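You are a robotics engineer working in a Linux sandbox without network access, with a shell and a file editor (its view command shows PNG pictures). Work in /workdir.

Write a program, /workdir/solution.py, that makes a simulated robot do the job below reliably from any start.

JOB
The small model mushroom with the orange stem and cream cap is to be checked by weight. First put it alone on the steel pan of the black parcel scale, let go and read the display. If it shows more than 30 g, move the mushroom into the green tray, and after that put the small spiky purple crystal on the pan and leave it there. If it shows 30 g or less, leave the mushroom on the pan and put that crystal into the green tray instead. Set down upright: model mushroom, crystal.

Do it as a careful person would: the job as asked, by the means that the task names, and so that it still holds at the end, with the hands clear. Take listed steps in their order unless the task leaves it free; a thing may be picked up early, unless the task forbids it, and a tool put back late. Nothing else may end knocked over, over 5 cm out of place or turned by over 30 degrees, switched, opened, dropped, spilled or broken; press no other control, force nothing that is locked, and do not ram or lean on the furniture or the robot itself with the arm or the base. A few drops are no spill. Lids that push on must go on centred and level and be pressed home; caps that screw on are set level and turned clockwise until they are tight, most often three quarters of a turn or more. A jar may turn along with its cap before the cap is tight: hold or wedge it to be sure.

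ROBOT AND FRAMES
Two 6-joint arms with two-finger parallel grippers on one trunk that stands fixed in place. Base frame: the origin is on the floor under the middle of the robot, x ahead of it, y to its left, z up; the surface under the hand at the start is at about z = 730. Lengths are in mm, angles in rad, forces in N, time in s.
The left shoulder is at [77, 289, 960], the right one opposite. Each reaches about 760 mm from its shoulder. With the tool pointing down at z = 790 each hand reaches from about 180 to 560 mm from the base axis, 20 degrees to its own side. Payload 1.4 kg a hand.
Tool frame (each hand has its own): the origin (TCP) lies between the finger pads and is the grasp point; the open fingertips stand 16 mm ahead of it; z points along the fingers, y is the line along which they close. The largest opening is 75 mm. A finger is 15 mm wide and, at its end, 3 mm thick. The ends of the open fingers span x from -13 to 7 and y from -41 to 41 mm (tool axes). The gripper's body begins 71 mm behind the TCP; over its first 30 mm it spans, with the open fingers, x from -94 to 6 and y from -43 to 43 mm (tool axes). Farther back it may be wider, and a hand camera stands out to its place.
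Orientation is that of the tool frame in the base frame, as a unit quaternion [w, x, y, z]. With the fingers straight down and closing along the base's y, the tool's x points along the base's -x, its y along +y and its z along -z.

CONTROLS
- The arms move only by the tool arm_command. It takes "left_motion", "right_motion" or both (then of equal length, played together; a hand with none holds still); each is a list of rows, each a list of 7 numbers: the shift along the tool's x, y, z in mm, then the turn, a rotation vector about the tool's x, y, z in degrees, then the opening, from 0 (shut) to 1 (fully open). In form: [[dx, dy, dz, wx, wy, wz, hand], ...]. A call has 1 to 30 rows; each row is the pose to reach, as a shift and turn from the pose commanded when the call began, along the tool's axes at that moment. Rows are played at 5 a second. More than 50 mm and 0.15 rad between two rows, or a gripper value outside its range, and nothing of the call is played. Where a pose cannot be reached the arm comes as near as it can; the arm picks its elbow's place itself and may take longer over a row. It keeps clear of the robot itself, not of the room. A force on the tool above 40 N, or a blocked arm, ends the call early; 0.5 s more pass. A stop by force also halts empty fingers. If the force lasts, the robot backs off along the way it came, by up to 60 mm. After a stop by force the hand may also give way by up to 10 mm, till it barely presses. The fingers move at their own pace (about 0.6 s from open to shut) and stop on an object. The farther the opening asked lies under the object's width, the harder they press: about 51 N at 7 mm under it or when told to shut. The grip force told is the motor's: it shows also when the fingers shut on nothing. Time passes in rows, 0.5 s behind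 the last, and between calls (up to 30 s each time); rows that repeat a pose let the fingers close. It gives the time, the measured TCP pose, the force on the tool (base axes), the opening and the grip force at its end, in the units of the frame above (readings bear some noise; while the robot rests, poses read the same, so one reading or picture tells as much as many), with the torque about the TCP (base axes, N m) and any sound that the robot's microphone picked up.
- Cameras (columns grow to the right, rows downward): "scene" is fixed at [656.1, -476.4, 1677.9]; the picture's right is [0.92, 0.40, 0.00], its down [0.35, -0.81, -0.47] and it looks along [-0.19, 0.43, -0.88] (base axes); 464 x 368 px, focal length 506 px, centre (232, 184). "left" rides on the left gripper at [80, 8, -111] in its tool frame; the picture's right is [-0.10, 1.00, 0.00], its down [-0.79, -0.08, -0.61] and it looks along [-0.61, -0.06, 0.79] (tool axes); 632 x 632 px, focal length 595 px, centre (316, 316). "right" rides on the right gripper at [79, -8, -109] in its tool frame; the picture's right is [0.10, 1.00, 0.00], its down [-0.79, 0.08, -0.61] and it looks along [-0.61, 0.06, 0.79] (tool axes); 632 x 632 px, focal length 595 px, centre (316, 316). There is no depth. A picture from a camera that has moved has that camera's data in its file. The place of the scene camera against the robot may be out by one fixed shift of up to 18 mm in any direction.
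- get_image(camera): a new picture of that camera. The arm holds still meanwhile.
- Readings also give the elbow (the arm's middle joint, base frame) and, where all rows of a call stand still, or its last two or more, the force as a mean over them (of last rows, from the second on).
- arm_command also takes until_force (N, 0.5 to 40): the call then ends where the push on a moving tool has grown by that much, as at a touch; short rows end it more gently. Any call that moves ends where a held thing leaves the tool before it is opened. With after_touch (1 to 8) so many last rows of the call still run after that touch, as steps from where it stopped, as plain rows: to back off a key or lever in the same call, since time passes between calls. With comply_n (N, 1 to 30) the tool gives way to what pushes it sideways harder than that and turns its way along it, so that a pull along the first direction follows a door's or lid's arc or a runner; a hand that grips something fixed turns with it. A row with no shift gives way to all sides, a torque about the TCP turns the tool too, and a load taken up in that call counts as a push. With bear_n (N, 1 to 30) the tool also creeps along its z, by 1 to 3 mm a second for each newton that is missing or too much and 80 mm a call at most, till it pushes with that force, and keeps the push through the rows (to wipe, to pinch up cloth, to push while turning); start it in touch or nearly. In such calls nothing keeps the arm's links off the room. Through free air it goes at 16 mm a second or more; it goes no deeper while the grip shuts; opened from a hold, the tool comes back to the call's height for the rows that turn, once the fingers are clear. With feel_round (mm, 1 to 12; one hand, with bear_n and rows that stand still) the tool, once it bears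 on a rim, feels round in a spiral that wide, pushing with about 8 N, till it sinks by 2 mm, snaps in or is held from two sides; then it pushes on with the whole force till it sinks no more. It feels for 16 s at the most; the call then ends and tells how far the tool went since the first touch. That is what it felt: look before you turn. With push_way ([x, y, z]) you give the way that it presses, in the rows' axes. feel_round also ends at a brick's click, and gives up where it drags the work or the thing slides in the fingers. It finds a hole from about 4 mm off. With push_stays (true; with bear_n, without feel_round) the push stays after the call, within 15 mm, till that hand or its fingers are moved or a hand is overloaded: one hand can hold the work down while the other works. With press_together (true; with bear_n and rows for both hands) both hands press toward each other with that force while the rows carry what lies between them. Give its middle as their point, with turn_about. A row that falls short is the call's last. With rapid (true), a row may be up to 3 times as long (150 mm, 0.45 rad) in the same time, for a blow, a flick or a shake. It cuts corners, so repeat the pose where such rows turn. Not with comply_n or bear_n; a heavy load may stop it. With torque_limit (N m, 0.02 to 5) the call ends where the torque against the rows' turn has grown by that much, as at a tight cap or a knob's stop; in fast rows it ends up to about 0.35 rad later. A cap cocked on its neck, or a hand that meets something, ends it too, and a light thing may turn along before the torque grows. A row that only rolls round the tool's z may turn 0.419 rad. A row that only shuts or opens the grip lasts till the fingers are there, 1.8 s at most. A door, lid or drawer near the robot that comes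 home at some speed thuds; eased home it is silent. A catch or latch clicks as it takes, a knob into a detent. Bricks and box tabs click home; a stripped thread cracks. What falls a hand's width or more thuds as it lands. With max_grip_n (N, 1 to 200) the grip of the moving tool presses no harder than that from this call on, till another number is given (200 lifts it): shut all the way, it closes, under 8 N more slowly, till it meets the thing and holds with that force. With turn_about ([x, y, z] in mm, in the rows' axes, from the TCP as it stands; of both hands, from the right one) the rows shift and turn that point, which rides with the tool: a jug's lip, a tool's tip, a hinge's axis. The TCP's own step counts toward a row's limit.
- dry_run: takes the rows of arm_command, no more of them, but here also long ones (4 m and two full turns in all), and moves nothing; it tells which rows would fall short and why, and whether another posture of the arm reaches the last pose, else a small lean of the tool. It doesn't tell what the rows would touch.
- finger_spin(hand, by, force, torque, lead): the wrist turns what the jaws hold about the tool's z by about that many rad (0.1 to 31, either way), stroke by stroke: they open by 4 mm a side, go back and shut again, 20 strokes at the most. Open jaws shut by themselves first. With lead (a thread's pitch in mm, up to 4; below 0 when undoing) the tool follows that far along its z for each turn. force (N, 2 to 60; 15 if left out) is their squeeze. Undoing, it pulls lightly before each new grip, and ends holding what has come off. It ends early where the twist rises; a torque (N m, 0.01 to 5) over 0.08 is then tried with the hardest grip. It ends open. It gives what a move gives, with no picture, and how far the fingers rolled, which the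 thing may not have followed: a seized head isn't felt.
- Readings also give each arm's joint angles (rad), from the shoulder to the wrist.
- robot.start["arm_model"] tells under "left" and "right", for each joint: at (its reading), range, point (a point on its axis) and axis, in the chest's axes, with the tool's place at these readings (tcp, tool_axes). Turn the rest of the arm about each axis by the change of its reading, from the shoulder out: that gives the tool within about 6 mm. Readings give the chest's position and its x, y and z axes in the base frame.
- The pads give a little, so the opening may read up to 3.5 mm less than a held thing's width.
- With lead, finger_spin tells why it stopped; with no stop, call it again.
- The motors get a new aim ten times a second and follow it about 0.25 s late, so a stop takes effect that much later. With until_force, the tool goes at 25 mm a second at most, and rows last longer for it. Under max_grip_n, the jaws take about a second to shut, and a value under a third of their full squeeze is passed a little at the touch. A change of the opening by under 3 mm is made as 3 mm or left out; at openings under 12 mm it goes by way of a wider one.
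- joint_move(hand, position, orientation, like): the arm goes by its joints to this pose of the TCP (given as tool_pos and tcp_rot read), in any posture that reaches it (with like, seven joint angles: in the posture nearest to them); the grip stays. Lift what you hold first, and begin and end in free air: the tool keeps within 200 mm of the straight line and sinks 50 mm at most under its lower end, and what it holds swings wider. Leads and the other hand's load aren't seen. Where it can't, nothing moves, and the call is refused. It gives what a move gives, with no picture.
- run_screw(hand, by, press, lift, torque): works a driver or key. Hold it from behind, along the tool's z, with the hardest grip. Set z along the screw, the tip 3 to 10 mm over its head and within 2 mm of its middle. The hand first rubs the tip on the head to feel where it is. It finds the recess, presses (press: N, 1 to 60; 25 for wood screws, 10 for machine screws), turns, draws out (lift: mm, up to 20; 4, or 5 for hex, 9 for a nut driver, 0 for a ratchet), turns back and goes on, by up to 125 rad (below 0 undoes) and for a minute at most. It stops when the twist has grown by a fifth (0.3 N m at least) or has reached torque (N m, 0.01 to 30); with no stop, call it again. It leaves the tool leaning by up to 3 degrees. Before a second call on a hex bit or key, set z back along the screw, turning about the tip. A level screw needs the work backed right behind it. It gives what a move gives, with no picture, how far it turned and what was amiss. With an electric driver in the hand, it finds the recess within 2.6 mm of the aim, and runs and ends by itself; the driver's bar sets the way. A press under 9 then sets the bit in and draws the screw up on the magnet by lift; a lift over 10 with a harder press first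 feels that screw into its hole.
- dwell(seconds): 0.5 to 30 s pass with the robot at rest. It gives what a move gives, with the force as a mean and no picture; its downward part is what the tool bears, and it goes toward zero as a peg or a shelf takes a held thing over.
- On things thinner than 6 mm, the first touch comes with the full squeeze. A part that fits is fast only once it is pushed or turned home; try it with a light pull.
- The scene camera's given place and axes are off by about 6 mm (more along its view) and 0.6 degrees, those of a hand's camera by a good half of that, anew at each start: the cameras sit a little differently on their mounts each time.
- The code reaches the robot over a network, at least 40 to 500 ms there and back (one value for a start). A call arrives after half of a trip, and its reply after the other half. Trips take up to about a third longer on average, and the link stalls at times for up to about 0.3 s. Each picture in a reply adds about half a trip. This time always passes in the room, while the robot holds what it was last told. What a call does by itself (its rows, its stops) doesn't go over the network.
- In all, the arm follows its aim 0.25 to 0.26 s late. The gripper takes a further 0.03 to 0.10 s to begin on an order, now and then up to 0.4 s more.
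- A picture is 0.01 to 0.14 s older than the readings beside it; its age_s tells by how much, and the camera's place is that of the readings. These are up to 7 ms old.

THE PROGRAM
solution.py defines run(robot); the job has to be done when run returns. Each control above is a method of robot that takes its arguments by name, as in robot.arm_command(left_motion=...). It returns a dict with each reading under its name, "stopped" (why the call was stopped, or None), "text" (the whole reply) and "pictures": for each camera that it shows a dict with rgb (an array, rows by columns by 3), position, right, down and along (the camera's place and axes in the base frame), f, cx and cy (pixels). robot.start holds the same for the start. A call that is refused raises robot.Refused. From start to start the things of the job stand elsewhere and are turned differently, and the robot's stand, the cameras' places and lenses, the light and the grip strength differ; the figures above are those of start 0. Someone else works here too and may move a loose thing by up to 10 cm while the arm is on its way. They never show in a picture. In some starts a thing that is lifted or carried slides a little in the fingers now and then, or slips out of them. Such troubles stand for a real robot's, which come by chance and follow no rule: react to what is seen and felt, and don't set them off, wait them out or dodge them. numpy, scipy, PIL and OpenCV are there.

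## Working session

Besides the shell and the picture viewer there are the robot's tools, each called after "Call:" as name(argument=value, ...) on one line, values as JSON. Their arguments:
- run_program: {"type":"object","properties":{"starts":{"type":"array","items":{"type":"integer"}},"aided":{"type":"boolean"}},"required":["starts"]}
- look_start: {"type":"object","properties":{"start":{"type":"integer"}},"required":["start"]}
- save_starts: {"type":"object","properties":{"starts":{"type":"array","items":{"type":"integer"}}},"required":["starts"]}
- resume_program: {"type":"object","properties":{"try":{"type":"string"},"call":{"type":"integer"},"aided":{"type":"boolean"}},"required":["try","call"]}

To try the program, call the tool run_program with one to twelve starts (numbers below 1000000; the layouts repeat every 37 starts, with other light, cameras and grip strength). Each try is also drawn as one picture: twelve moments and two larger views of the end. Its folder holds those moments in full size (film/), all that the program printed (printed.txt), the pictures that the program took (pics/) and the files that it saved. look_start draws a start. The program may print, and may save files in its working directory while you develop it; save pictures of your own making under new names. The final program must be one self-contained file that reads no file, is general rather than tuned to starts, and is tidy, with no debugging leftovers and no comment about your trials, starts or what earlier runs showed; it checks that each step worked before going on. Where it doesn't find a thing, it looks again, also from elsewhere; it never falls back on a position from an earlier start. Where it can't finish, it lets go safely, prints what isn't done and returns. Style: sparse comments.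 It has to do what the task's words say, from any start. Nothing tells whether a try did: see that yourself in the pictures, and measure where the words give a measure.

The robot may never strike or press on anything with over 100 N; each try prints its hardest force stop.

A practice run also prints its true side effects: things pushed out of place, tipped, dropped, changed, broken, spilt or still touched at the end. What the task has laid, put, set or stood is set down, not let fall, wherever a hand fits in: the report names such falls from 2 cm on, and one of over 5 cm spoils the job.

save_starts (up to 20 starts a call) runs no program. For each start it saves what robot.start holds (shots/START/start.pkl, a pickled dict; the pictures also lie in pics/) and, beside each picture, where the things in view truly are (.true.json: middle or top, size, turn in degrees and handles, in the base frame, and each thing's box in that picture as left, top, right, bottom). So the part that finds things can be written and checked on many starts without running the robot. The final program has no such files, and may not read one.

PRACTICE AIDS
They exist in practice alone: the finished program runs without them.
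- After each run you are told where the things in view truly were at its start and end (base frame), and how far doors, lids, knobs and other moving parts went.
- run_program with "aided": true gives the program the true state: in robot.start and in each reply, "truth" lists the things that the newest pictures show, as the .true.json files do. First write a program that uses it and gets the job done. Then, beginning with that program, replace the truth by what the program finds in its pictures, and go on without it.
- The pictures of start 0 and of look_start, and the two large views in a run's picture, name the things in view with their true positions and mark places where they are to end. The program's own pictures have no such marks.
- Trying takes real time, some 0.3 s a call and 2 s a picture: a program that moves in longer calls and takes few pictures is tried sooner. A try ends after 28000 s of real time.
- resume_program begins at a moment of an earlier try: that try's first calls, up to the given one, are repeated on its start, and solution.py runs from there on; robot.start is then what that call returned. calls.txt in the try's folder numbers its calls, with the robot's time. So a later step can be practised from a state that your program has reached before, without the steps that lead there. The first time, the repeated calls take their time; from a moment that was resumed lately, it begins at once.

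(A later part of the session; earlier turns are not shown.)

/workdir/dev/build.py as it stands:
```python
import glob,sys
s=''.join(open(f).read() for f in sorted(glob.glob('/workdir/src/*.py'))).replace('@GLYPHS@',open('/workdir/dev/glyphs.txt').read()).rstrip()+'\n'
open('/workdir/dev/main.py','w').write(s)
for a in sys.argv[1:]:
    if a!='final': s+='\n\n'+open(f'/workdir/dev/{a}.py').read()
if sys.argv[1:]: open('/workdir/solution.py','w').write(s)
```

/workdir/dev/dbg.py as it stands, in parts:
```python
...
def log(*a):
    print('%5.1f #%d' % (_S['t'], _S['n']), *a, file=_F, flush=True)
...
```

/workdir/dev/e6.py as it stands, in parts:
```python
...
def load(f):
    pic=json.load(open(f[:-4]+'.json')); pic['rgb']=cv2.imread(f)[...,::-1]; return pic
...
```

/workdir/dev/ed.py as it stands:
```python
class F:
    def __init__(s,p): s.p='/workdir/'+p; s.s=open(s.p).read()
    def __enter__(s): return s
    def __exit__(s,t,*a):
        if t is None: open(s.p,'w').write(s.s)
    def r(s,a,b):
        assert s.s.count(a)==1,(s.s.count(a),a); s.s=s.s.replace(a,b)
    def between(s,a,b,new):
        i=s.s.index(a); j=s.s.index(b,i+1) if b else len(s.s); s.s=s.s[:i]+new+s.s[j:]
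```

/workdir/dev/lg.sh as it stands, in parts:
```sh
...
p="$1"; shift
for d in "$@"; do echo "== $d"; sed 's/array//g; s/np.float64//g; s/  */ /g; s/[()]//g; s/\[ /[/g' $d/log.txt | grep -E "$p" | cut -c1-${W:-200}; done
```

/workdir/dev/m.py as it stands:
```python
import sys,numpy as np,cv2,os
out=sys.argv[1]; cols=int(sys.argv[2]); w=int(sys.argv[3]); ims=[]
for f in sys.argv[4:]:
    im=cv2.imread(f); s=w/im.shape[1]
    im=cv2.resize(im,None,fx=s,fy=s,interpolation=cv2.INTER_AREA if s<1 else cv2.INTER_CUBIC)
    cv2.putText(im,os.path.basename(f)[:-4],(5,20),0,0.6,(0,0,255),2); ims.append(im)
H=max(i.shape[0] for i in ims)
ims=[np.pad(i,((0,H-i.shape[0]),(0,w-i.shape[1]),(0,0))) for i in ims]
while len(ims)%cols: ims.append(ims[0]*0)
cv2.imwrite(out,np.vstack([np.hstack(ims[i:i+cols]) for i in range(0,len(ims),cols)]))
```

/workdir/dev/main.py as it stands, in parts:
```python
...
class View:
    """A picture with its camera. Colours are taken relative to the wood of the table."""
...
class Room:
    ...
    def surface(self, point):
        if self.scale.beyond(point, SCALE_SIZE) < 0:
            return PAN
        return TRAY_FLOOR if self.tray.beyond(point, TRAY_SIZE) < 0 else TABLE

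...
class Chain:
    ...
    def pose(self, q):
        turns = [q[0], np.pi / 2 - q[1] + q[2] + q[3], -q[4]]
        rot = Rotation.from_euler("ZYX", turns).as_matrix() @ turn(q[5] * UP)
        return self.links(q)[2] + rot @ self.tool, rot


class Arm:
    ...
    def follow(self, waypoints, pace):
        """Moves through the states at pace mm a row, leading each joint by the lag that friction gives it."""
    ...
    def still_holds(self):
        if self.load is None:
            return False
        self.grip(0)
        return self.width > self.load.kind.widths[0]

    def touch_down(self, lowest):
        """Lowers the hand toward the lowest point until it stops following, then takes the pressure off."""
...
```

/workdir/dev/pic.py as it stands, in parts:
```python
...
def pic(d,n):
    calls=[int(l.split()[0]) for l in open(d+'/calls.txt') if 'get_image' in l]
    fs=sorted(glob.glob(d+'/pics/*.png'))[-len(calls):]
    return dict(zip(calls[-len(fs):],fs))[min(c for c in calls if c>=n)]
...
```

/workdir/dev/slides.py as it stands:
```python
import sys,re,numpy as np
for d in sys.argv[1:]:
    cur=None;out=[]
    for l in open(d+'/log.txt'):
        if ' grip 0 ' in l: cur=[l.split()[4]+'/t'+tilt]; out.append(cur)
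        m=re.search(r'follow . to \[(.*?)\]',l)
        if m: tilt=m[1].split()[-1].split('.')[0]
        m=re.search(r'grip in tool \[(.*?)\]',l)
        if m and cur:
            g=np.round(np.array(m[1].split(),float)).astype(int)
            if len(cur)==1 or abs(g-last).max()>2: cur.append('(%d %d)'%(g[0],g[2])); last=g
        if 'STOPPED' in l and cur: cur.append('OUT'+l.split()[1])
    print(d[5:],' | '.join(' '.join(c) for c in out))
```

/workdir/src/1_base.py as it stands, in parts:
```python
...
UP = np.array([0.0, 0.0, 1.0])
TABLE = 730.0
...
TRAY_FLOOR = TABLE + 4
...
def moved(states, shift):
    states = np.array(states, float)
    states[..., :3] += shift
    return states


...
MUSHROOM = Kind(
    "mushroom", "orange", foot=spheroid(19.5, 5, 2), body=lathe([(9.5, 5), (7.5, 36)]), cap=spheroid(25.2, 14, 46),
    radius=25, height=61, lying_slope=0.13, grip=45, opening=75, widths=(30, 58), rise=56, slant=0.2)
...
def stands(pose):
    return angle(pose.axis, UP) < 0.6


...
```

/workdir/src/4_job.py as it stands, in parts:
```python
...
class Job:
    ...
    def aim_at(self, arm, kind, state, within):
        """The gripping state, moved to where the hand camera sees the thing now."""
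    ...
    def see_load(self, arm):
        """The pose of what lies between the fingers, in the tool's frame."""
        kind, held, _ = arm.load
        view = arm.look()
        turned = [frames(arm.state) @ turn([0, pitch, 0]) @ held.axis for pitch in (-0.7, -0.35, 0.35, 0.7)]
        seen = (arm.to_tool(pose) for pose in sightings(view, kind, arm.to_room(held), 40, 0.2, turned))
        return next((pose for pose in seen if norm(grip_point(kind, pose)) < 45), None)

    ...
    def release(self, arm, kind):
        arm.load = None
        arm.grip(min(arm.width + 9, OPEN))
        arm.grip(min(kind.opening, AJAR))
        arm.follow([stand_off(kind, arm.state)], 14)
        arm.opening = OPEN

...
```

```bash
cd /workdir && cp -r src dev/src_v2 && cat > /tmp/p.py <<'EOF'
import sys; sys.path.insert(0,'dev')
from ed import F
with F('src/1_base.py') as f:
    f.r("from collections import namedtuple\n","from collections import namedtuple\nfrom contextlib import suppress\n")
with F('src/4_job.py') as f:
    f.r("""        arm.follow([moved(state, 6 * UP)], 14)
        for _ in range(4):
            state = self.aim_at(arm, kind, state, 15)
""","""        pose = self.room.poses[kind]
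        in_plain_view = stands(pose) and self.room.surface(pose.foot) != TRAY_FLOOR
        arm.follow([moved(state, 6 * UP)], 14)
        for _ in range(4):
            if in_plain_view:
                state = self.aim_at(arm, kind, state, 15)
""")
    f.r("""        seen = self.see_load(arm)
        if stands(pose) and seen is not None:
""","""        seen = self.see_load(arm) if in_plain_view else None
        if seen is not None:
""")
    f.r("        if x > 7 or z > 13:\n","        if kind is MUSHROOM and stands(pose) and (x > 7 or z > 13):\n")
    f.r("""                kind = arm.load.kind
                try:
                    if arm.still_holds():
                        arm.touch_down(np.r_[arm.state[:2], TABLE])
                finally:
                    self.release(arm, kind)
""","""                with suppress(Trouble):
                    if arm.still_holds():
                        arm.touch_down(np.r_[arm.state[:2], TABLE])
                self.release(arm, arm.load.kind)
""")
    f.r("""    except Trouble as trouble:
        print(f"Stopped because""","""    except Trouble as trouble:
        for step in (job.let_go, job.park):
            with suppress(Trouble):
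                step()
        print(f"Stopped because""")
EOF
python3 /tmp/p.py && python3 dev/build.py dbg && cat shots/0/pics/*scene*.true.json | head -c 1500
```

```text
{"time_s": 0.0, "things": [{"name": "model mushroom", "centre": [561.0, -276.0, 761.0], "size": [51.0, 50.0, 61.0], "yaw": -101.0, "tilt": 0, "foot_top_z": [730.0, 791.0], "box": [214, 297, 243, 328]}, {"name": "parcel scale pan", "top": [468.0, 40.0, 748.0], "size": [146.0, 140.0], "yaw": -90.0}, {"name": "finished parts tray", "centre": [679.0, 85.0, 740.0], "size": [160.0, 90.0, 20.0], "yaw": 4.0, "tilt": 0, "foot_top_z": [730.0, 750.0], "box": [309, 152, 392, 209]}, {"name": "model crystal", "centre": [602.0, -152.0, 751.0], "size": [34.0, 31.0, 42.0], "yaw": 125.0, "tilt": 0, "foot_top_z": [730.0, 772.0], "box": [267, 254, 283, 276]}, {"name": "parcel scale tare button", "centre": [364.0, -15.0, 749.0], "handles": [[364.0, -15.0, 751.0]], "moves": "slides", "axis": [0.0, 0.0, -1.0], "now": -0.0, "shut_open": [0.0, 2.0], "box": [189, 161, 198, 169]}, {"name": "ring diorama", "centre": [450.0, -415.0, 829.0], "size": [190.0, 64.0, 198.0], "yaw": -142.0, "tilt": 0, "foot_top_z": [730.0, 928.0], "box": [66, 321, 191, 368]}, {"name": "parcel scale", "centre": [450.0, 40.0, 739.0], "size": [170.0, 220.0, 18.0], "yaw": -90.0, "tilt": 0, "foot_top_z": [730.0, 748.0], "box": [181, 115, 300, 208]}, {"name": "model cat", "centre": [369.0, -318.0, 750.0], "size": [24.0, 24.0, 40.0], "yaw": -126.0, "tilt": 0, "foot_top_z": [730.0, 770.0], "box": [121, 285, 133, 304]}, {"name": "model penguin", "centre": [385.0, -200.0, 747.0], "size": [28.0, 25.0, 34.0], "yaw": -144.0, "tilt": 0, "fo
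```

Call:
run_program(starts=[19,21,23,24,25,38])

```text
start 19: the program ran to its end; ended at 191 s after 125 calls; force stops 0; side effects: none; picture: runs/015_start19/film.png
truly, at the start (base frame, mm): model mushroom middle [499.0, -280.0, 761.0], turned 88.0 degrees; parcel scale pan top [468.0, 40.0, 748.0], turned -90.0 degrees; finished parts tray middle [660.0, -22.0, 740.0], turned 109.0 degrees; model crystal middle [405.0, -106.0, 751.0], turned 123.0 degrees; parcel scale tare button middle [364.0, -15.0, 749.0], slid to -0.0 (shut 0.0, open 2.0); ring diorama middle [450.0, -415.0, 829.0], turned -142.0 degrees; parcel scale middle [450.0, 40.0, 739.0], turned -90.0 degrees; model cat middle [369.0, -318.0, 750.0], turned -126.0 degrees; model turtle middle [386.0, -258.0, 738.0], turned -121.0 degrees; model penguin middle [385.0, -200.0, 747.0], turned -144.0 degrees; model frog middle [450.0, -210.0, 745.0], turned -142.0 degrees
truly, at the end (base frame, mm): model mushroom middle [659.0, -23.0, 765.0], turned -178.0 degrees; parcel scale pan top [468.0, 40.0, 748.0], turned -90.0 degrees; finished parts tray middle [660.0, -22.0, 740.0], turned 109.0 degrees; model crystal middle [480.0, 49.0, 769.0], turned 128.0 degrees; ring diorama middle [450.0, -415.0, 829.0], turned -142.0 degrees; model cat middle [369.0, -318.0, 750.0], turned -126.0 degrees; model turtle middle [386.0, -258.0, 738.0], turned -121.0 degrees; model penguin middle [385.0, -200.0, 747.0], turned -144.0 degrees; model frog middle [450.0, -210.0, 745.0], turned -142.0 degrees
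truly, parts that move: parcel scale tare button slides from 0 (shut) to 2 (open) mm: -0 at the start, -0 to -0 on the way, -0 at the end; first jointed lizard sixth link turns from -30 (shut) to 30 (open) degrees: -14 at the start, -14 to -14 on the way, -14 at the end; first jointed lizard fifth link turns from -30 (shut) to 30 (open) degrees: -22 at the start, -22 to -22 on the way, -22 at the end; first jointed lizard fourth link turns from -30 (shut) to 30 (open) degrees: -16 at the start, -16 to -16 on the way, -16 at the end; first jointed lizard third link turns from -30 (shut) to 30 (open) degrees: 8 at the start, 8 to 8 on the way, 8 at the end; first jointed lizard second link turns from -30 (shut) to 30 (open) degrees: 18 at the start, 18 to 18 on the way, 18 at the end; second jointed lizard sixth link turns from -30 (shut) to 30 (open) degrees: -14 at the start, -14 to -14 on the way, -14 at the end; second jointed lizard fifth link turns from -30 (shut) to 30 (open) degrees: -22 at the start, -22 to -22 on the way, -22 at the end
The display shows 55 g.
Done.

start 21: the program ran to its end; ended at 193 s after 133 calls; force stops 0; side effects: none; picture: runs/015_start21/film.png
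truly, at the start (base frame, mm): model mushroom middle [539.0, -78.0, 761.0], turned -154.0 degrees; parcel scale pan top [468.0, 140.0, 748.0], turned -90.0 degrees; finished parts tray middle [653.0, 210.0, 740.0], turned 96.0 degrees; model crystal middle [464.0, -12.0, 751.0], turned 12.0 degrees; ring diorama middle [450.0, -315.0, 829.0], turned -142.0 degrees; parcel scale tare button middle [364.0, 85.0, 749.0], slid to -0.0 (shut 0.0, open 2.0); parcel scale middle [450.0, 140.0, 739.0], turned -90.0 degrees; model cat middle [369.0, -218.0, 750.0], turned -126.0 degrees; model turtle middle [386.0, -158.0, 738.0], turned -121.0 degrees; model penguin middle [385.0, -100.0, 747.0], turned -144.0 degrees; model frog middle [450.0, -110.0, 745.0], turned -142.0 degrees
truly, at the end (base frame, mm): model mushroom middle [654.0, 208.0, 765.0], turned -131.0 degrees; parcel scale pan top [468.0, 140.0, 748.0], turned -90.0 degrees; finished parts tray middle [653.0, 210.0, 740.0], turned 96.0 degrees; model crystal middle [474.0, 138.0, 769.0], turned 33.0 degrees; ring diorama middle [450.0, -315.0, 829.0], turned -142.0 degrees; model cat middle [369.0, -218.0, 750.0], turned -126.0 degrees
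truly, parts that move: parcel scale tare button slides from 0 (shut) to 2 (open) mm: -0 at the start, -0 to -0 on the way, -0 at the end; first jointed lizard sixth link turns from -30 (shut) to 30 (open) degrees: -14 at the start, -14 to -14 on the way, -14 at the end; first jointed lizard fifth link turns from -30 (shut) to 30 (open) degrees: -22 at the start, -22 to -22 on the way, -22 at the end; first jointed lizard fourth link turns from -30 (shut) to 30 (open) degrees: -16 at the start, -16 to -16 on the way, -16 at the end; first jointed lizard third link turns from -30 (shut) to 30 (open) degrees: 8 at the start, 8 to 8 on the way, 8 at the end; first jointed lizard second link turns from -30 (shut) to 30 (open) degrees: 18 at the start, 18 to 18 on the way, 18 at the end; second jointed lizard sixth link turns from -30 (shut) to 30 (open) degrees: -14 at the start, -14 to -14 on the way, -14 at the end; second jointed lizard fifth link turns from -30 (shut) to 30 (open) degrees: -22 at the start, -22 to -22 on the way, -22 at the end
The display shows 55 g.
Done.

start 23: the program ran to its end; ended at 192 s after 136 calls; force stops 0; side effects: none; picture: runs/015_start23/film.png
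truly, at the start (base frame, mm): model mushroom middle [535.0, -159.0, 761.0], turned -151.0 degrees; parcel scale pan top [418.0, 140.0, 748.0], turned -90.0 degrees; finished parts tray middle [591.0, 142.0, 740.0], turned -95.0 degrees; model crystal middle [437.0, 15.0, 751.0], turned 161.0 degrees; ring diorama middle [400.0, -315.0, 829.0], turned -142.0 degrees; parcel scale tare button middle [314.0, 85.0, 749.0], slid to -0.0 (shut 0.0, open 2.0); parcel scale middle [400.0, 140.0, 739.0], turned -90.0 degrees; model cat middle [319.0, -218.0, 750.0], turned -126.0 degrees; model turtle middle [336.0, -158.0, 738.0], turned -121.0 degrees; model penguin middle [335.0, -100.0, 747.0], turned -144.0 degrees; second jointed lizard sixth link middle [595.0, -230.0, 735.0], turned to -14.0 degrees (shut -30.0, open 30.0); first jointed lizard sixth link middle [560.0, -198.0, 735.0], turned to -14.0 degrees (shut -30.0, open 30.0); ring diorama middle [720.0, -330.0, 829.0], turned -145.0 degrees; model frog middle [400.0, -110.0, 745.0], turned -142.0 degrees; second jointed lizard fifth link middle [622.0, -229.0, 735.0], turned to -22.0 degrees (shut -30.0, open 30.0); first jointed lizard fifth link middle [588.0, -186.0, 736.0], turned to -22.0 degrees (shut -30.0, open 30.0)
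truly, at the end (base frame, mm): model mushroom middle [592.0, 141.0, 765.0], turned -62.0 degrees; parcel scale pan top [418.0, 140.0, 748.0], turned -90.0 degrees; finished parts tray middle [591.0, 142.0, 740.0], turned -95.0 degrees; model crystal middle [412.0, 143.0, 769.0], turned 171.0 degrees; ring diorama middle [400.0, -315.0, 829.0], turned -142.0 degrees; model cat middle [319.0, -218.0, 750.0], turned -126.0 degrees; model turtle middle [336.0, -158.0, 738.0], turned -121.0 degrees
truly, parts that move: parcel scale tare button slides from 0 (shut) to 2 (open) mm: -0 at the start, -0 to -0 on the way, -0 at the end; second jointed lizard sixth link turns from -30 (shut) to 30 (open) degrees: -14 at the start, -14 to -14 on the way, -14 at the end; first jointed lizard sixth link turns from -30 (shut) to 30 (open) degrees: -14 at the start, -14 to -14 on the way, -14 at the end; second jointed lizard fifth link turns from -30 (shut) to 30 (open) degrees: -22 at the start, -22 to -22 on the way, -22 at the end; first jointed lizard fifth link turns from -30 (shut) to 30 (open) degrees: -22 at the start, -22 to -22 on the way, -22 at the end; first jointed lizard fourth link turns from -30 (shut) to 30 (open) degrees: -16 at the start, -16 to -16 on the way, -16 at the end; first jointed lizard third link turns from -30 (shut) to 30 (open) degrees: 8 at the start, 8 to 8 on the way, 8 at the end; first jointed lizard second link turns from -30 (shut) to 30 (open) degrees: 18 at the start, 18 to 18 on the way, 18 at the end
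The display shows 55 g.
Done.

start 24: the program ran to its end; ended at 235 s after 139 calls; force stops 0; side effects: none; picture: runs/015_start24/film.png
truly, at the start (base frame, mm): model mushroom middle [524.0, -195.0, 761.0], turned 145.0 degrees; parcel scale pan top [418.0, 90.0, 748.0], turned -90.0 degrees; finished parts tray middle [629.0, 124.0, 740.0], turned 131.0 degrees; model crystal middle [419.0, -52.0, 751.0], turned -38.0 degrees; ring diorama middle [400.0, -365.0, 829.0], turned -142.0 degrees; parcel scale tare button middle [314.0, 35.0, 749.0], slid to -0.0 (shut 0.0, open 2.0); parcel scale middle [400.0, 90.0, 739.0], turned -90.0 degrees; model cat middle [319.0, -268.0, 750.0], turned -126.0 degrees; model turtle middle [336.0, -208.0, 738.0], turned -121.0 degrees; model penguin middle [335.0, -150.0, 747.0], turned -144.0 degrees; model frog middle [400.0, -160.0, 745.0], turned -142.0 degrees
truly, at the end (base frame, mm): model mushroom middle [628.0, 123.0, 765.0], turned -161.0 degrees; parcel scale pan top [418.0, 90.0, 748.0], turned -90.0 degrees; finished parts tray middle [629.0, 124.0, 740.0], turned 131.0 degrees; model crystal middle [412.0, 90.0, 769.0], turned -25.0 degrees; ring diorama middle [400.0, -365.0, 829.0], turned -142.0 degrees; model cat middle [319.0, -268.0, 750.0], turned -126.0 degrees; model turtle middle [336.0, -208.0, 738.0], turned -121.0 degrees; model penguin middle [335.0, -150.0, 747.0], turned -144.0 degrees
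truly, parts that move: parcel scale tare button slides from 0 (shut) to 2 (open) mm: -0 at the start, -0 to -0 on the way, -0 at the end; first jointed lizard sixth link turns from -30 (shut) to 30 (open) degrees: -14 at the start, -14 to -14 on the way, -14 at the end; first jointed lizard fifth link turns from -30 (shut) to 30 (open) degrees: -22 at the start, -22 to -22 on the way, -22 at the end; first jointed lizard fourth link turns from -30 (shut) to 30 (open) degrees: -16 at the start, -16 to -16 on the way, -16 at the end; second jointed lizard sixth link turns from -30 (shut) to 30 (open) degrees: -14 at the start, -14 to -14 on the way, -14 at the end; first jointed lizard third link turns from -30 (shut) to 30 (open) degrees: 8 at the start, 8 to 8 on the way, 8 at the end; first jointed lizard second link turns from -30 (shut) to 30 (open) degrees: 18 at the start, 18 to 18 on the way, 18 at the end; second jointed lizard fifth link turns from -30 (shut) to 30 (open) degrees: -22 at the start, -22 to -22 on the way, -22 at the end
Trying again: the mushroom is not where it was.
The display shows 55 g.
Done.

start 25: the program ran to its end; ended at 216 s after 153 calls; force stops 0; side effects: none; picture: runs/015_start25/film.png
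truly, at the start (base frame, mm): model mushroom middle [464.0, -227.0, 761.0], turned -105.0 degrees; parcel scale pan top [468.0, 90.0, 748.0], turned -90.0 degrees; finished parts tray middle [680.0, 134.0, 740.0], turned -93.0 degrees; model crystal middle [402.0, -83.0, 751.0], turned -42.0 degrees; parcel scale tare button middle [364.0, 35.0, 749.0], slid to -0.0 (shut 0.0, open 2.0); ring diorama middle [450.0, -365.0, 829.0], turned -142.0 degrees; parcel scale middle [450.0, 90.0, 739.0], turned -90.0 degrees; model cat middle [369.0, -268.0, 750.0], turned -126.0 degrees; model turtle middle [386.0, -208.0, 738.0], turned -121.0 degrees; model penguin middle [385.0, -150.0, 747.0], turned -144.0 degrees; model frog middle [450.0, -160.0, 745.0], turned -142.0 degrees
truly, at the end (base frame, mm): model mushroom middle [684.0, 135.0, 765.0], turned -10.0 degrees; parcel scale pan top [468.0, 90.0, 748.0], turned -90.0 degrees; finished parts tray middle [680.0, 134.0, 740.0], turned -93.0 degrees; model crystal middle [466.0, 93.0, 769.0], turned -20.0 degrees; ring diorama middle [450.0, -365.0, 829.0], turned -142.0 degrees; model cat middle [369.0, -268.0, 750.0], turned -126.0 degrees; model turtle middle [386.0, -208.0, 738.0], turned -121.0 degrees
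truly, parts that move: parcel scale tare button slides from 0 (shut) to 2 (open) mm: -0 at the start, -0 to -0 on the way, -0 at the end; first jointed lizard sixth link turns from -30 (shut) to 30 (open) degrees: -14 at the start, -14 to -14 on the way, -14 at the end; first jointed lizard fifth link turns from -30 (shut) to 30 (open) degrees: -22 at the start, -22 to -22 on the way, -22 at the end; first jointed lizard fourth link turns from -30 (shut) to 30 (open) degrees: -16 at the start, -16 to -16 on the way, -16 at the end; second jointed lizard sixth link turns from -30 (shut) to 30 (open) degrees: -14 at the start, -14 to -14 on the way, -14 at the end; first jointed lizard third link turns from -30 (shut) to 30 (open) degrees: 8 at the start, 8 to 8 on the way, 8 at the end; second jointed lizard fifth link turns from -30 (shut) to 30 (open) degrees: -22 at the start, -22 to -22 on the way, -22 at the end; first jointed lizard second link turns from -30 (shut) to 30 (open) degrees: 18 at the start, 18 to 18 on the way, 18 at the end
The display shows 55 g.
Trying again: the mushroom is not where it was.
Done.

start 38: the program ran to its end; ended at 228 s after 138 calls; force stops 0; side effects: none; picture: runs/015_start38/film.png
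truly, at the start (base frame, mm): model mushroom middle [552.0, -199.0, 761.0], turned 63.0 degrees; parcel scale pan top [468.0, 90.0, 748.0], turned -90.0 degrees; finished parts tray middle [663.0, 55.0, 740.0], turned -13.0 degrees; model crystal middle [552.0, -130.0, 751.0], turned 59.0 degrees; parcel scale tare button middle [364.0, 35.0, 749.0], slid to -0.0 (shut 0.0, open 2.0); ring diorama middle [450.0, -365.0, 829.0], turned -142.0 degrees; parcel scale middle [450.0, 90.0, 739.0], turned -90.0 degrees; model cat middle [369.0, -268.0, 750.0], turned -126.0 degrees; model penguin middle [385.0, -150.0, 747.0], turned -144.0 degrees; model turtle middle [386.0, -208.0, 738.0], turned -121.0 degrees; model frog middle [450.0, -160.0, 745.0], turned -142.0 degrees
truly, at the end (base frame, mm): model mushroom middle [648.0, 56.0, 765.0], turned 155.0 degrees; parcel scale pan top [468.0, 90.0, 748.0], turned -90.0 degrees; finished parts tray middle [663.0, 55.0, 740.0], turned -13.0 degrees; model crystal middle [469.0, 83.0, 769.0], turned 85.0 degrees; ring diorama middle [450.0, -365.0, 829.0], turned -142.0 degrees; model cat middle [369.0, -268.0, 750.0], turned -126.0 degrees; model turtle middle [386.0, -208.0, 738.0], turned -121.0 degrees
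truly, parts that move: parcel scale tare button slides from 0 (shut) to 2 (open) mm: -0 at the start, -0 to -0 on the way, -0 at the end; first jointed lizard sixth link turns from -30 (shut) to 30 (open) degrees: -14 at the start, -14 to -14 on the way, -14 at the end; first jointed lizard fifth link turns from -30 (shut) to 30 (open) degrees: -22 at the start, -22 to -22 on the way, -22 at the end; first jointed lizard fourth link turns from -30 (shut) to 30 (open) degrees: -16 at the start, -16 to -16 on the way, -16 at the end; first jointed lizard third link turns from -30 (shut) to 30 (open) degrees: 8 at the start, 8 to 8 on the way, 8 at the end; first jointed lizard second link turns from -30 (shut) to 30 (open) degrees: 18 at the start, 18 to 18 on the way, 18 at the end; second jointed lizard sixth link turns from -30 (shut) to 30 (open) degrees: -14 at the start, -14 to -14 on the way, -14 at the end; first jointed lizard first link turns from -30 (shut) to 30 (open) degrees: 14 at the start, 14 to 14 on the way, 14 at the end
The display shows 55 g.
Trying again: the mushroom is not where it was.
Done.
```

```bash
cd /workdir && for s in 24 25 38; do echo == $s; sed 's/array//g; s/np.float64//g; s/  */ /g; s/[()]//g; s/\[ /[/g' runs/015_start$s/log.txt | grep -E "measure|TROUBLE|candidates mush|place ok" | grep -B4 -A4 "pick TROUBLE" | cut -c1-150; done; python3 dev/slides.py runs/015_*
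```

```text
== 24
 45.7 #24 candidates mushroom [[538. , -194.8, 730. ]]
 50.2 #26 candidates mushroom [[538. , -194.8, 730. ]]
 55.2 #28 measure mushroom None exp [538. -194.8 730. ] true None
 55.2 #28 pick TROUBLE the mushroom is not where it was
 64.1 #32 candidates mushroom [[468.8, -158.3, 730. ]]
 64.1 #32 candidates mushroom [[468.8, -158.3, 730. ]]
 67.9 #34 measure mushroom [469.9, -150.7, 730.6], [0., 0.] exp [468.8 -158.3 730. ] true None
 72.2 #36 measure mushroom [471.2, -148.6, 731.1], [0., 0.] exp [469.9 -150.7 730.6] true None
== 25
 98.9 #66 candidates mushroom [[467. , 97.2, 748. ]]
103.2 #68 measure mushroom [462.6, 96.5, 749.5], [0., 0.] exp [467.4 96. 751.8] true None
107.0 #70 measure mushroom [463. , 96.2, 749.4], [0., 0.] exp [462.6 96.5 749.5] true None
112.3 #75 measure mushroom None exp [463. 96.2 749.4] true None
112.3 #75 pick TROUBLE the mushroom is not where it was
120.4 #79 candidates mushroom [[467. , 97.2, 748. ]]
120.4 #79 candidates mushroom [[467. , 97.2, 748. ]]
124.2 #81 measure mushroom [464. , 97.1, 750.1], [0., 0.] exp [467. 97.2 748. ] true None
127.4 #83 measure mushroom [463. , 96.6, 749.3], [0., 0.] exp [464. 97.1 750.1] true None
== 38
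 94.6 #57 measure mushroom [463.6, 101.4, 750.5], [0., 0.] exp [461.1 98.9 749.7] true None
111.8 #64 candidates mushroom [[463.9, 98.4, 748. ]]
111.8 #65 candidates mushroom [[463.9, 98.3, 748. ]]
116.9 #67 measure mushroom [387.4, 108.8, 749.2], [0., 0.] exp [463.6 101.4 750.5] true None
116.9 #67 pick TROUBLE the mushroom is not where it was
124.0 #70 candidates mushroom [[385.3, 112.1, 748. ]]
124.0 #70 candidates mushroom [[385.3, 112.1, 748. ]]
128.2 #72 measure mushroom [384.3, 109. , 748.3], [0., 0.] exp [385.3 112.1 748. ] true None
132.0 #74 measure mushroom [385.7, 109.9, 750. ], [0., 0.] exp [384.3 109. 748.3] true None
015_start19 47.3/t35 (-11 -11) | 47.5/t50 (-8 -13) (-8 -10) | 30.0/t25 (-5 0)
015_start21 47.7/t35 (-9 -12) | 45.9/t35 (-9 -9) (-10 -12) | 30.3/t25 (-5 0)
015_start23 46.7/t30 (-4 4) (1 4) | 47.2/t25 (-7 -9) | 28.4/t25 (-10 5) (-9 2)
015_start24 46.8/t25 (-9 -11) | 46.8/t35 (-7 -10) | 28.8/t25 (-11 4) (-10 1)
015_start25 45.4/t30 (-9 -15) (-10 -12) | 48.3/t45 (-8 -9) | 28.6/t25 (-7 2)
015_start38 46.6/t25 (-10 -12) | 46.6/t45 (-8 -10) | 30.6/t25 (-8 3)
```

```bash
cd /workdir && cat dev/pic.py dev/e6.py | head -40; python3 dev/m.py /tmp/m.png 2 1100 $(python3 dev/pic.py runs/015_start25 75) $(python3 dev/pic.py runs/015_start24 28); grep -E "#7[0-6] " runs/015_start25/log.txt | cut -c1-190
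```

```text
import sys,glob
def pic(d,n):
    calls=[int(l.split()[0]) for l in open(d+'/calls.txt') if 'get_image' in l]
    fs=sorted(glob.glob(d+'/pics/*.png'))[-len(calls):]
    return dict(zip(calls[-len(fs):],fs))[min(c for c in calls if c>=n)]
if __name__=='__main__': print(*[pic(sys.argv[1],int(n)) for n in sys.argv[2:]])
# collect 6-dof observations of the hand error against truth
import sys,pickle,glob,json,time,os; sys.path.insert(0,'dev')
from main import *
import main
np.set_printoptions(precision=1,suppress=True,linewidth=170)
def load(f):
    pic=json.load(open(f[:-4]+'.json')); pic['rgb']=cv2.imread(f)[...,::-1]; return pic
def border(view,mask):
    edge = mask & ~morph(mask, cv2.MORPH_ERODE, 1) & morph(view.wood, cv2.MORPH_DILATE, 4)
    pixels = np.argwhere(edge)[::2, ::-1].astype(float)
    return pixels[unhidden(pixels) > 2]
if __name__=='__main__':
 for d in sys.argv[1:]:
    s=int(d.split('start')[1]); out=[]
    class R:
        start=pickle.load(open(f'shots/{s}/start.pkl','rb'))
        def get_image(camera): return {'pictures':{camera:R.pic}}
    j=Job(R); arms={a.side:a for a in j.arms}
    fs=[f for f in sorted(glob.glob(d+'/pics/*.png')) if 'scene' not in f]
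    T={t['name']:t for t in json.load(open(f'shots/{s}/pics/000_scene.true.json'))['things'][::-1]}
    sc=Place(*T['parcel scale']['centre'][:2],0.); tr=Place(*T['finished parts tray']['centre'][:2],np.radians(T['finished parts tray']['yaw']))
    for f in fs: R.pic=load(f); arms[f[:-4].split('_')[-1]].look()
    for f in fs:
        a=arms[f[:-4].split('_')[-1]]; R.pic=load(f); v=a.look()
        if np.mean(unhidden(v.project(sc.to_room(SCALE_SHAPE)))>0)<0.45: continue
        r=register(v,a.point,sc,tr)
        if r is None: continue
        p0,R0=v.position,v.rot; B=[border(v,morph(v.grey,cv2.MORPH_OPEN,3)),border(v,morph(v.green,cv2.MORPH_OPEN,2))]
        def miss(x,B):
            Q=turn(np.radians(x[3:])); v.position=a.point+Q@(p0-a.point)+x[:3]; v.rot=Q@R0
            return [outside(v.project(sh),b)+.5 for sh,b in zip((sc.to_room(SCALE_SHAPE),tr.to_room(TRAY_SHAPE)),B)]
        x=np.r_[r[0],Rotation.from_matrix(r[1]).as_rotvec(degrees=True)]
        for w in (6,2.5):
            C=[b[abs(m)<w] for b,m in zip(B,miss(x,B))]
107.0 #70 measure mushroom (array([463. ,  96.2, 749.4]), array([0., 0.])) exp [462.6  96.5 749.5] true None
109.4 #71 follow l to [459.9  97.8 780.9 -26.6   0.   45. ] err [-0.2 -0.8 -0.4 -0.3 -0.4 -0.3] lead [ 2.2 -1.6 -1.2] w 75.0
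110.3 #72 follow l to [459.9  97.8 780.9 -26.6   0.   45. ] err [ 2.3 -1.7  1.5 -0.2  0.2  0.4] lead [-1.   0.5  1.2] w 75.0
111.2 #73 follow l to [459.9  97.8 780.9 -26.6   0.   45. ] err [-3.1  2.5 -3.   0.2 -0.  -0.6] lead [-0.6  0.7  1.7] w 75.0
112.3 #74 follow l to [459.9  97.8 780.9 -26.6   0.   45. ] err [-3.5  0.2 -2.9 -0.2 -0.  -0.7] lead [ 4.3 -1.3  6.1] w 75.0
112.3 #75 measure mushroom None exp [463.   96.2 749.4] true None
112.3 #75 pick TROUBLE the mushroom is not where it was
115.7 #76 follow l to [382.3 135.  834.4 -26.7   0.   44.4] err [ 1.5  0.1  0.5 -0.1 -0.1  0.2] lead [-2.9  0.5  0.6] w 75.0
```

View /tmp/m.png

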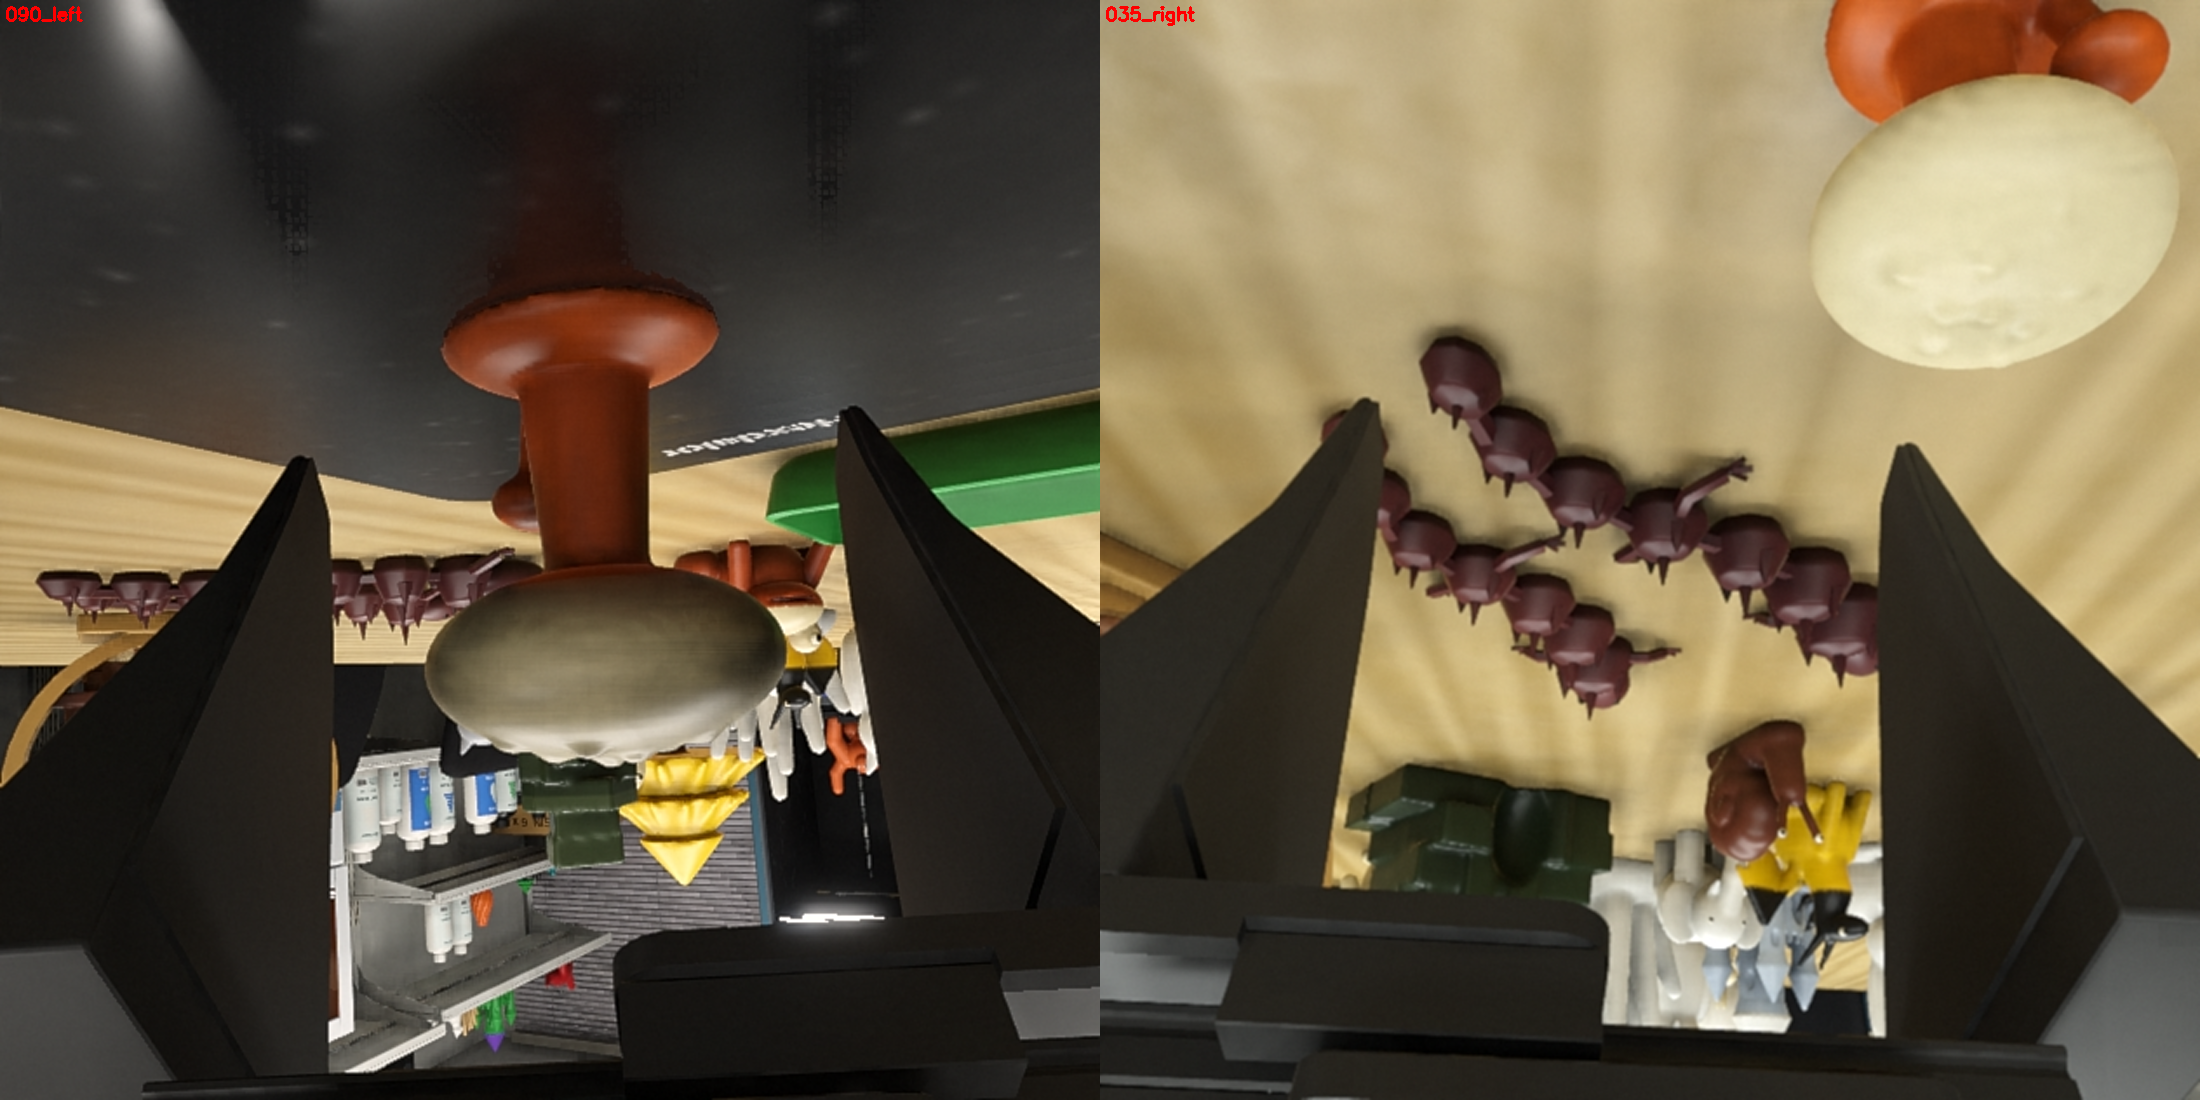

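```bash
cd /workdir && cat > dev/e16.py <<'EOF'
import sys; sys.path.insert(0,'dev')
from e6 import *
from pic import pic
fs=[pic('runs/015_start25',75),pic('runs/015_start25',70)]
import re
for d in sorted(glob.glob('runs/01[2-5]_*')):
    L=open(d+'/log.txt').read().splitlines()
    c=[int(re.search(r'#(\d+)',l).group(1)) for l in L if 'correct_height' in l]
    if len(c)>1: fs.append(pic(d,c[1]))
out=[]
for f in fs[:18]:
    v=View(load(f)); im=cv2.imread(f).copy()
    cs=cv2.findContours(v.orange.astype(np.uint8),cv2.RETR_LIST,cv2.CHAIN_APPROX_NONE)[0]; cv2.drawContours(im,cs,-1,(255,255,0),2)
    out.append(cv2.resize(im[:400,116:516],(260,260)))
    print(f,v.reference, np.percentile(v.light[v.orange],[2,10,30,50]))
while len(out)%6: out.append(out[0]*0)
cv2.imwrite('/tmp/m.png',np.vstack([np.hstack(out[i:i+6]) for i in range(0,len(out),6)]))
EOF
python3 dev/e16.py
```

```text
runs/015_start25/pics/090_left.png [5.3 5.1 4.8] [-1.9 -1.6 -1.4 -1.3]
runs/015_start25/pics/085_left.png [5.3 5.2 4.8] [-1.9 -1.6 -1.4 -1.3]
runs/012_start10/pics/088_left.png [5.2 5.1 4.8] [-1.7 -1.5 -1.3 -1.2]
runs/012_start13/pics/109_left.png [5.4 5.3 5. ] [-1.7 -1.5 -1.3 -0.9]
runs/012_start15/pics/082_left.png [5.4 5.3 5.1] [-1.8 -1.6 -1.4 -1.3]
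runs/012_start17/pics/120_right.png [5.4 5.3 5. ] [-1.9 -1.5 -1.2 -1. ]
runs/012_start20/pics/091_left.png [5.4 5.4 5.1] [-1.8 -1.5 -1.2 -1.1]
runs/012_start22/pics/092_left.png [5.4 5.4 5.1] [-1.8 -1.5 -1.3 -1.2]
runs/012_start26/pics/066_right.png [5.3 5.2 4.8] [-1.5 -1.3 -1.1 -0.9]
runs/013_start14/pics/090_left.png [5.2 5.1 4.7] [-1.7 -1.5 -1.2 -1.1]
runs/013_start22/pics/099_left.png [5.4 5.3 5.1] [-1.9 -1.6 -1.4 -1.2]
runs/013_start26/pics/090_left.png [5.4 5.3 5.1] [-1.6 -1.3 -1.1 -1. ]
runs/014_start0/pics/096_right.png [5.2 5.1 4.8] [-1.8 -1.5 -1.2 -1. ]
runs/014_start16/pics/083_left.png [5.4 5.2 4.9] [-1.9 -1.5 -1.3 -1.2]
runs/014_start18/pics/086_right.png [5.3 5.1 4.8] [-1.9 -1.5 -1.2 -1. ]
runs/014_start9/pics/093_left.png [5.4 5.2 4.9] [-1.8 -1.5 -1.3 -1.1]
runs/015_start19/pics/089_right.png [5.2 5.1 4.8] [-1.9 -1.6 -1.5 -1.3]
runs/015_start21/pics/094_left.png [5.3 5.2 5. ] [-1.7 -1.6 -1.3 -1.2]
```

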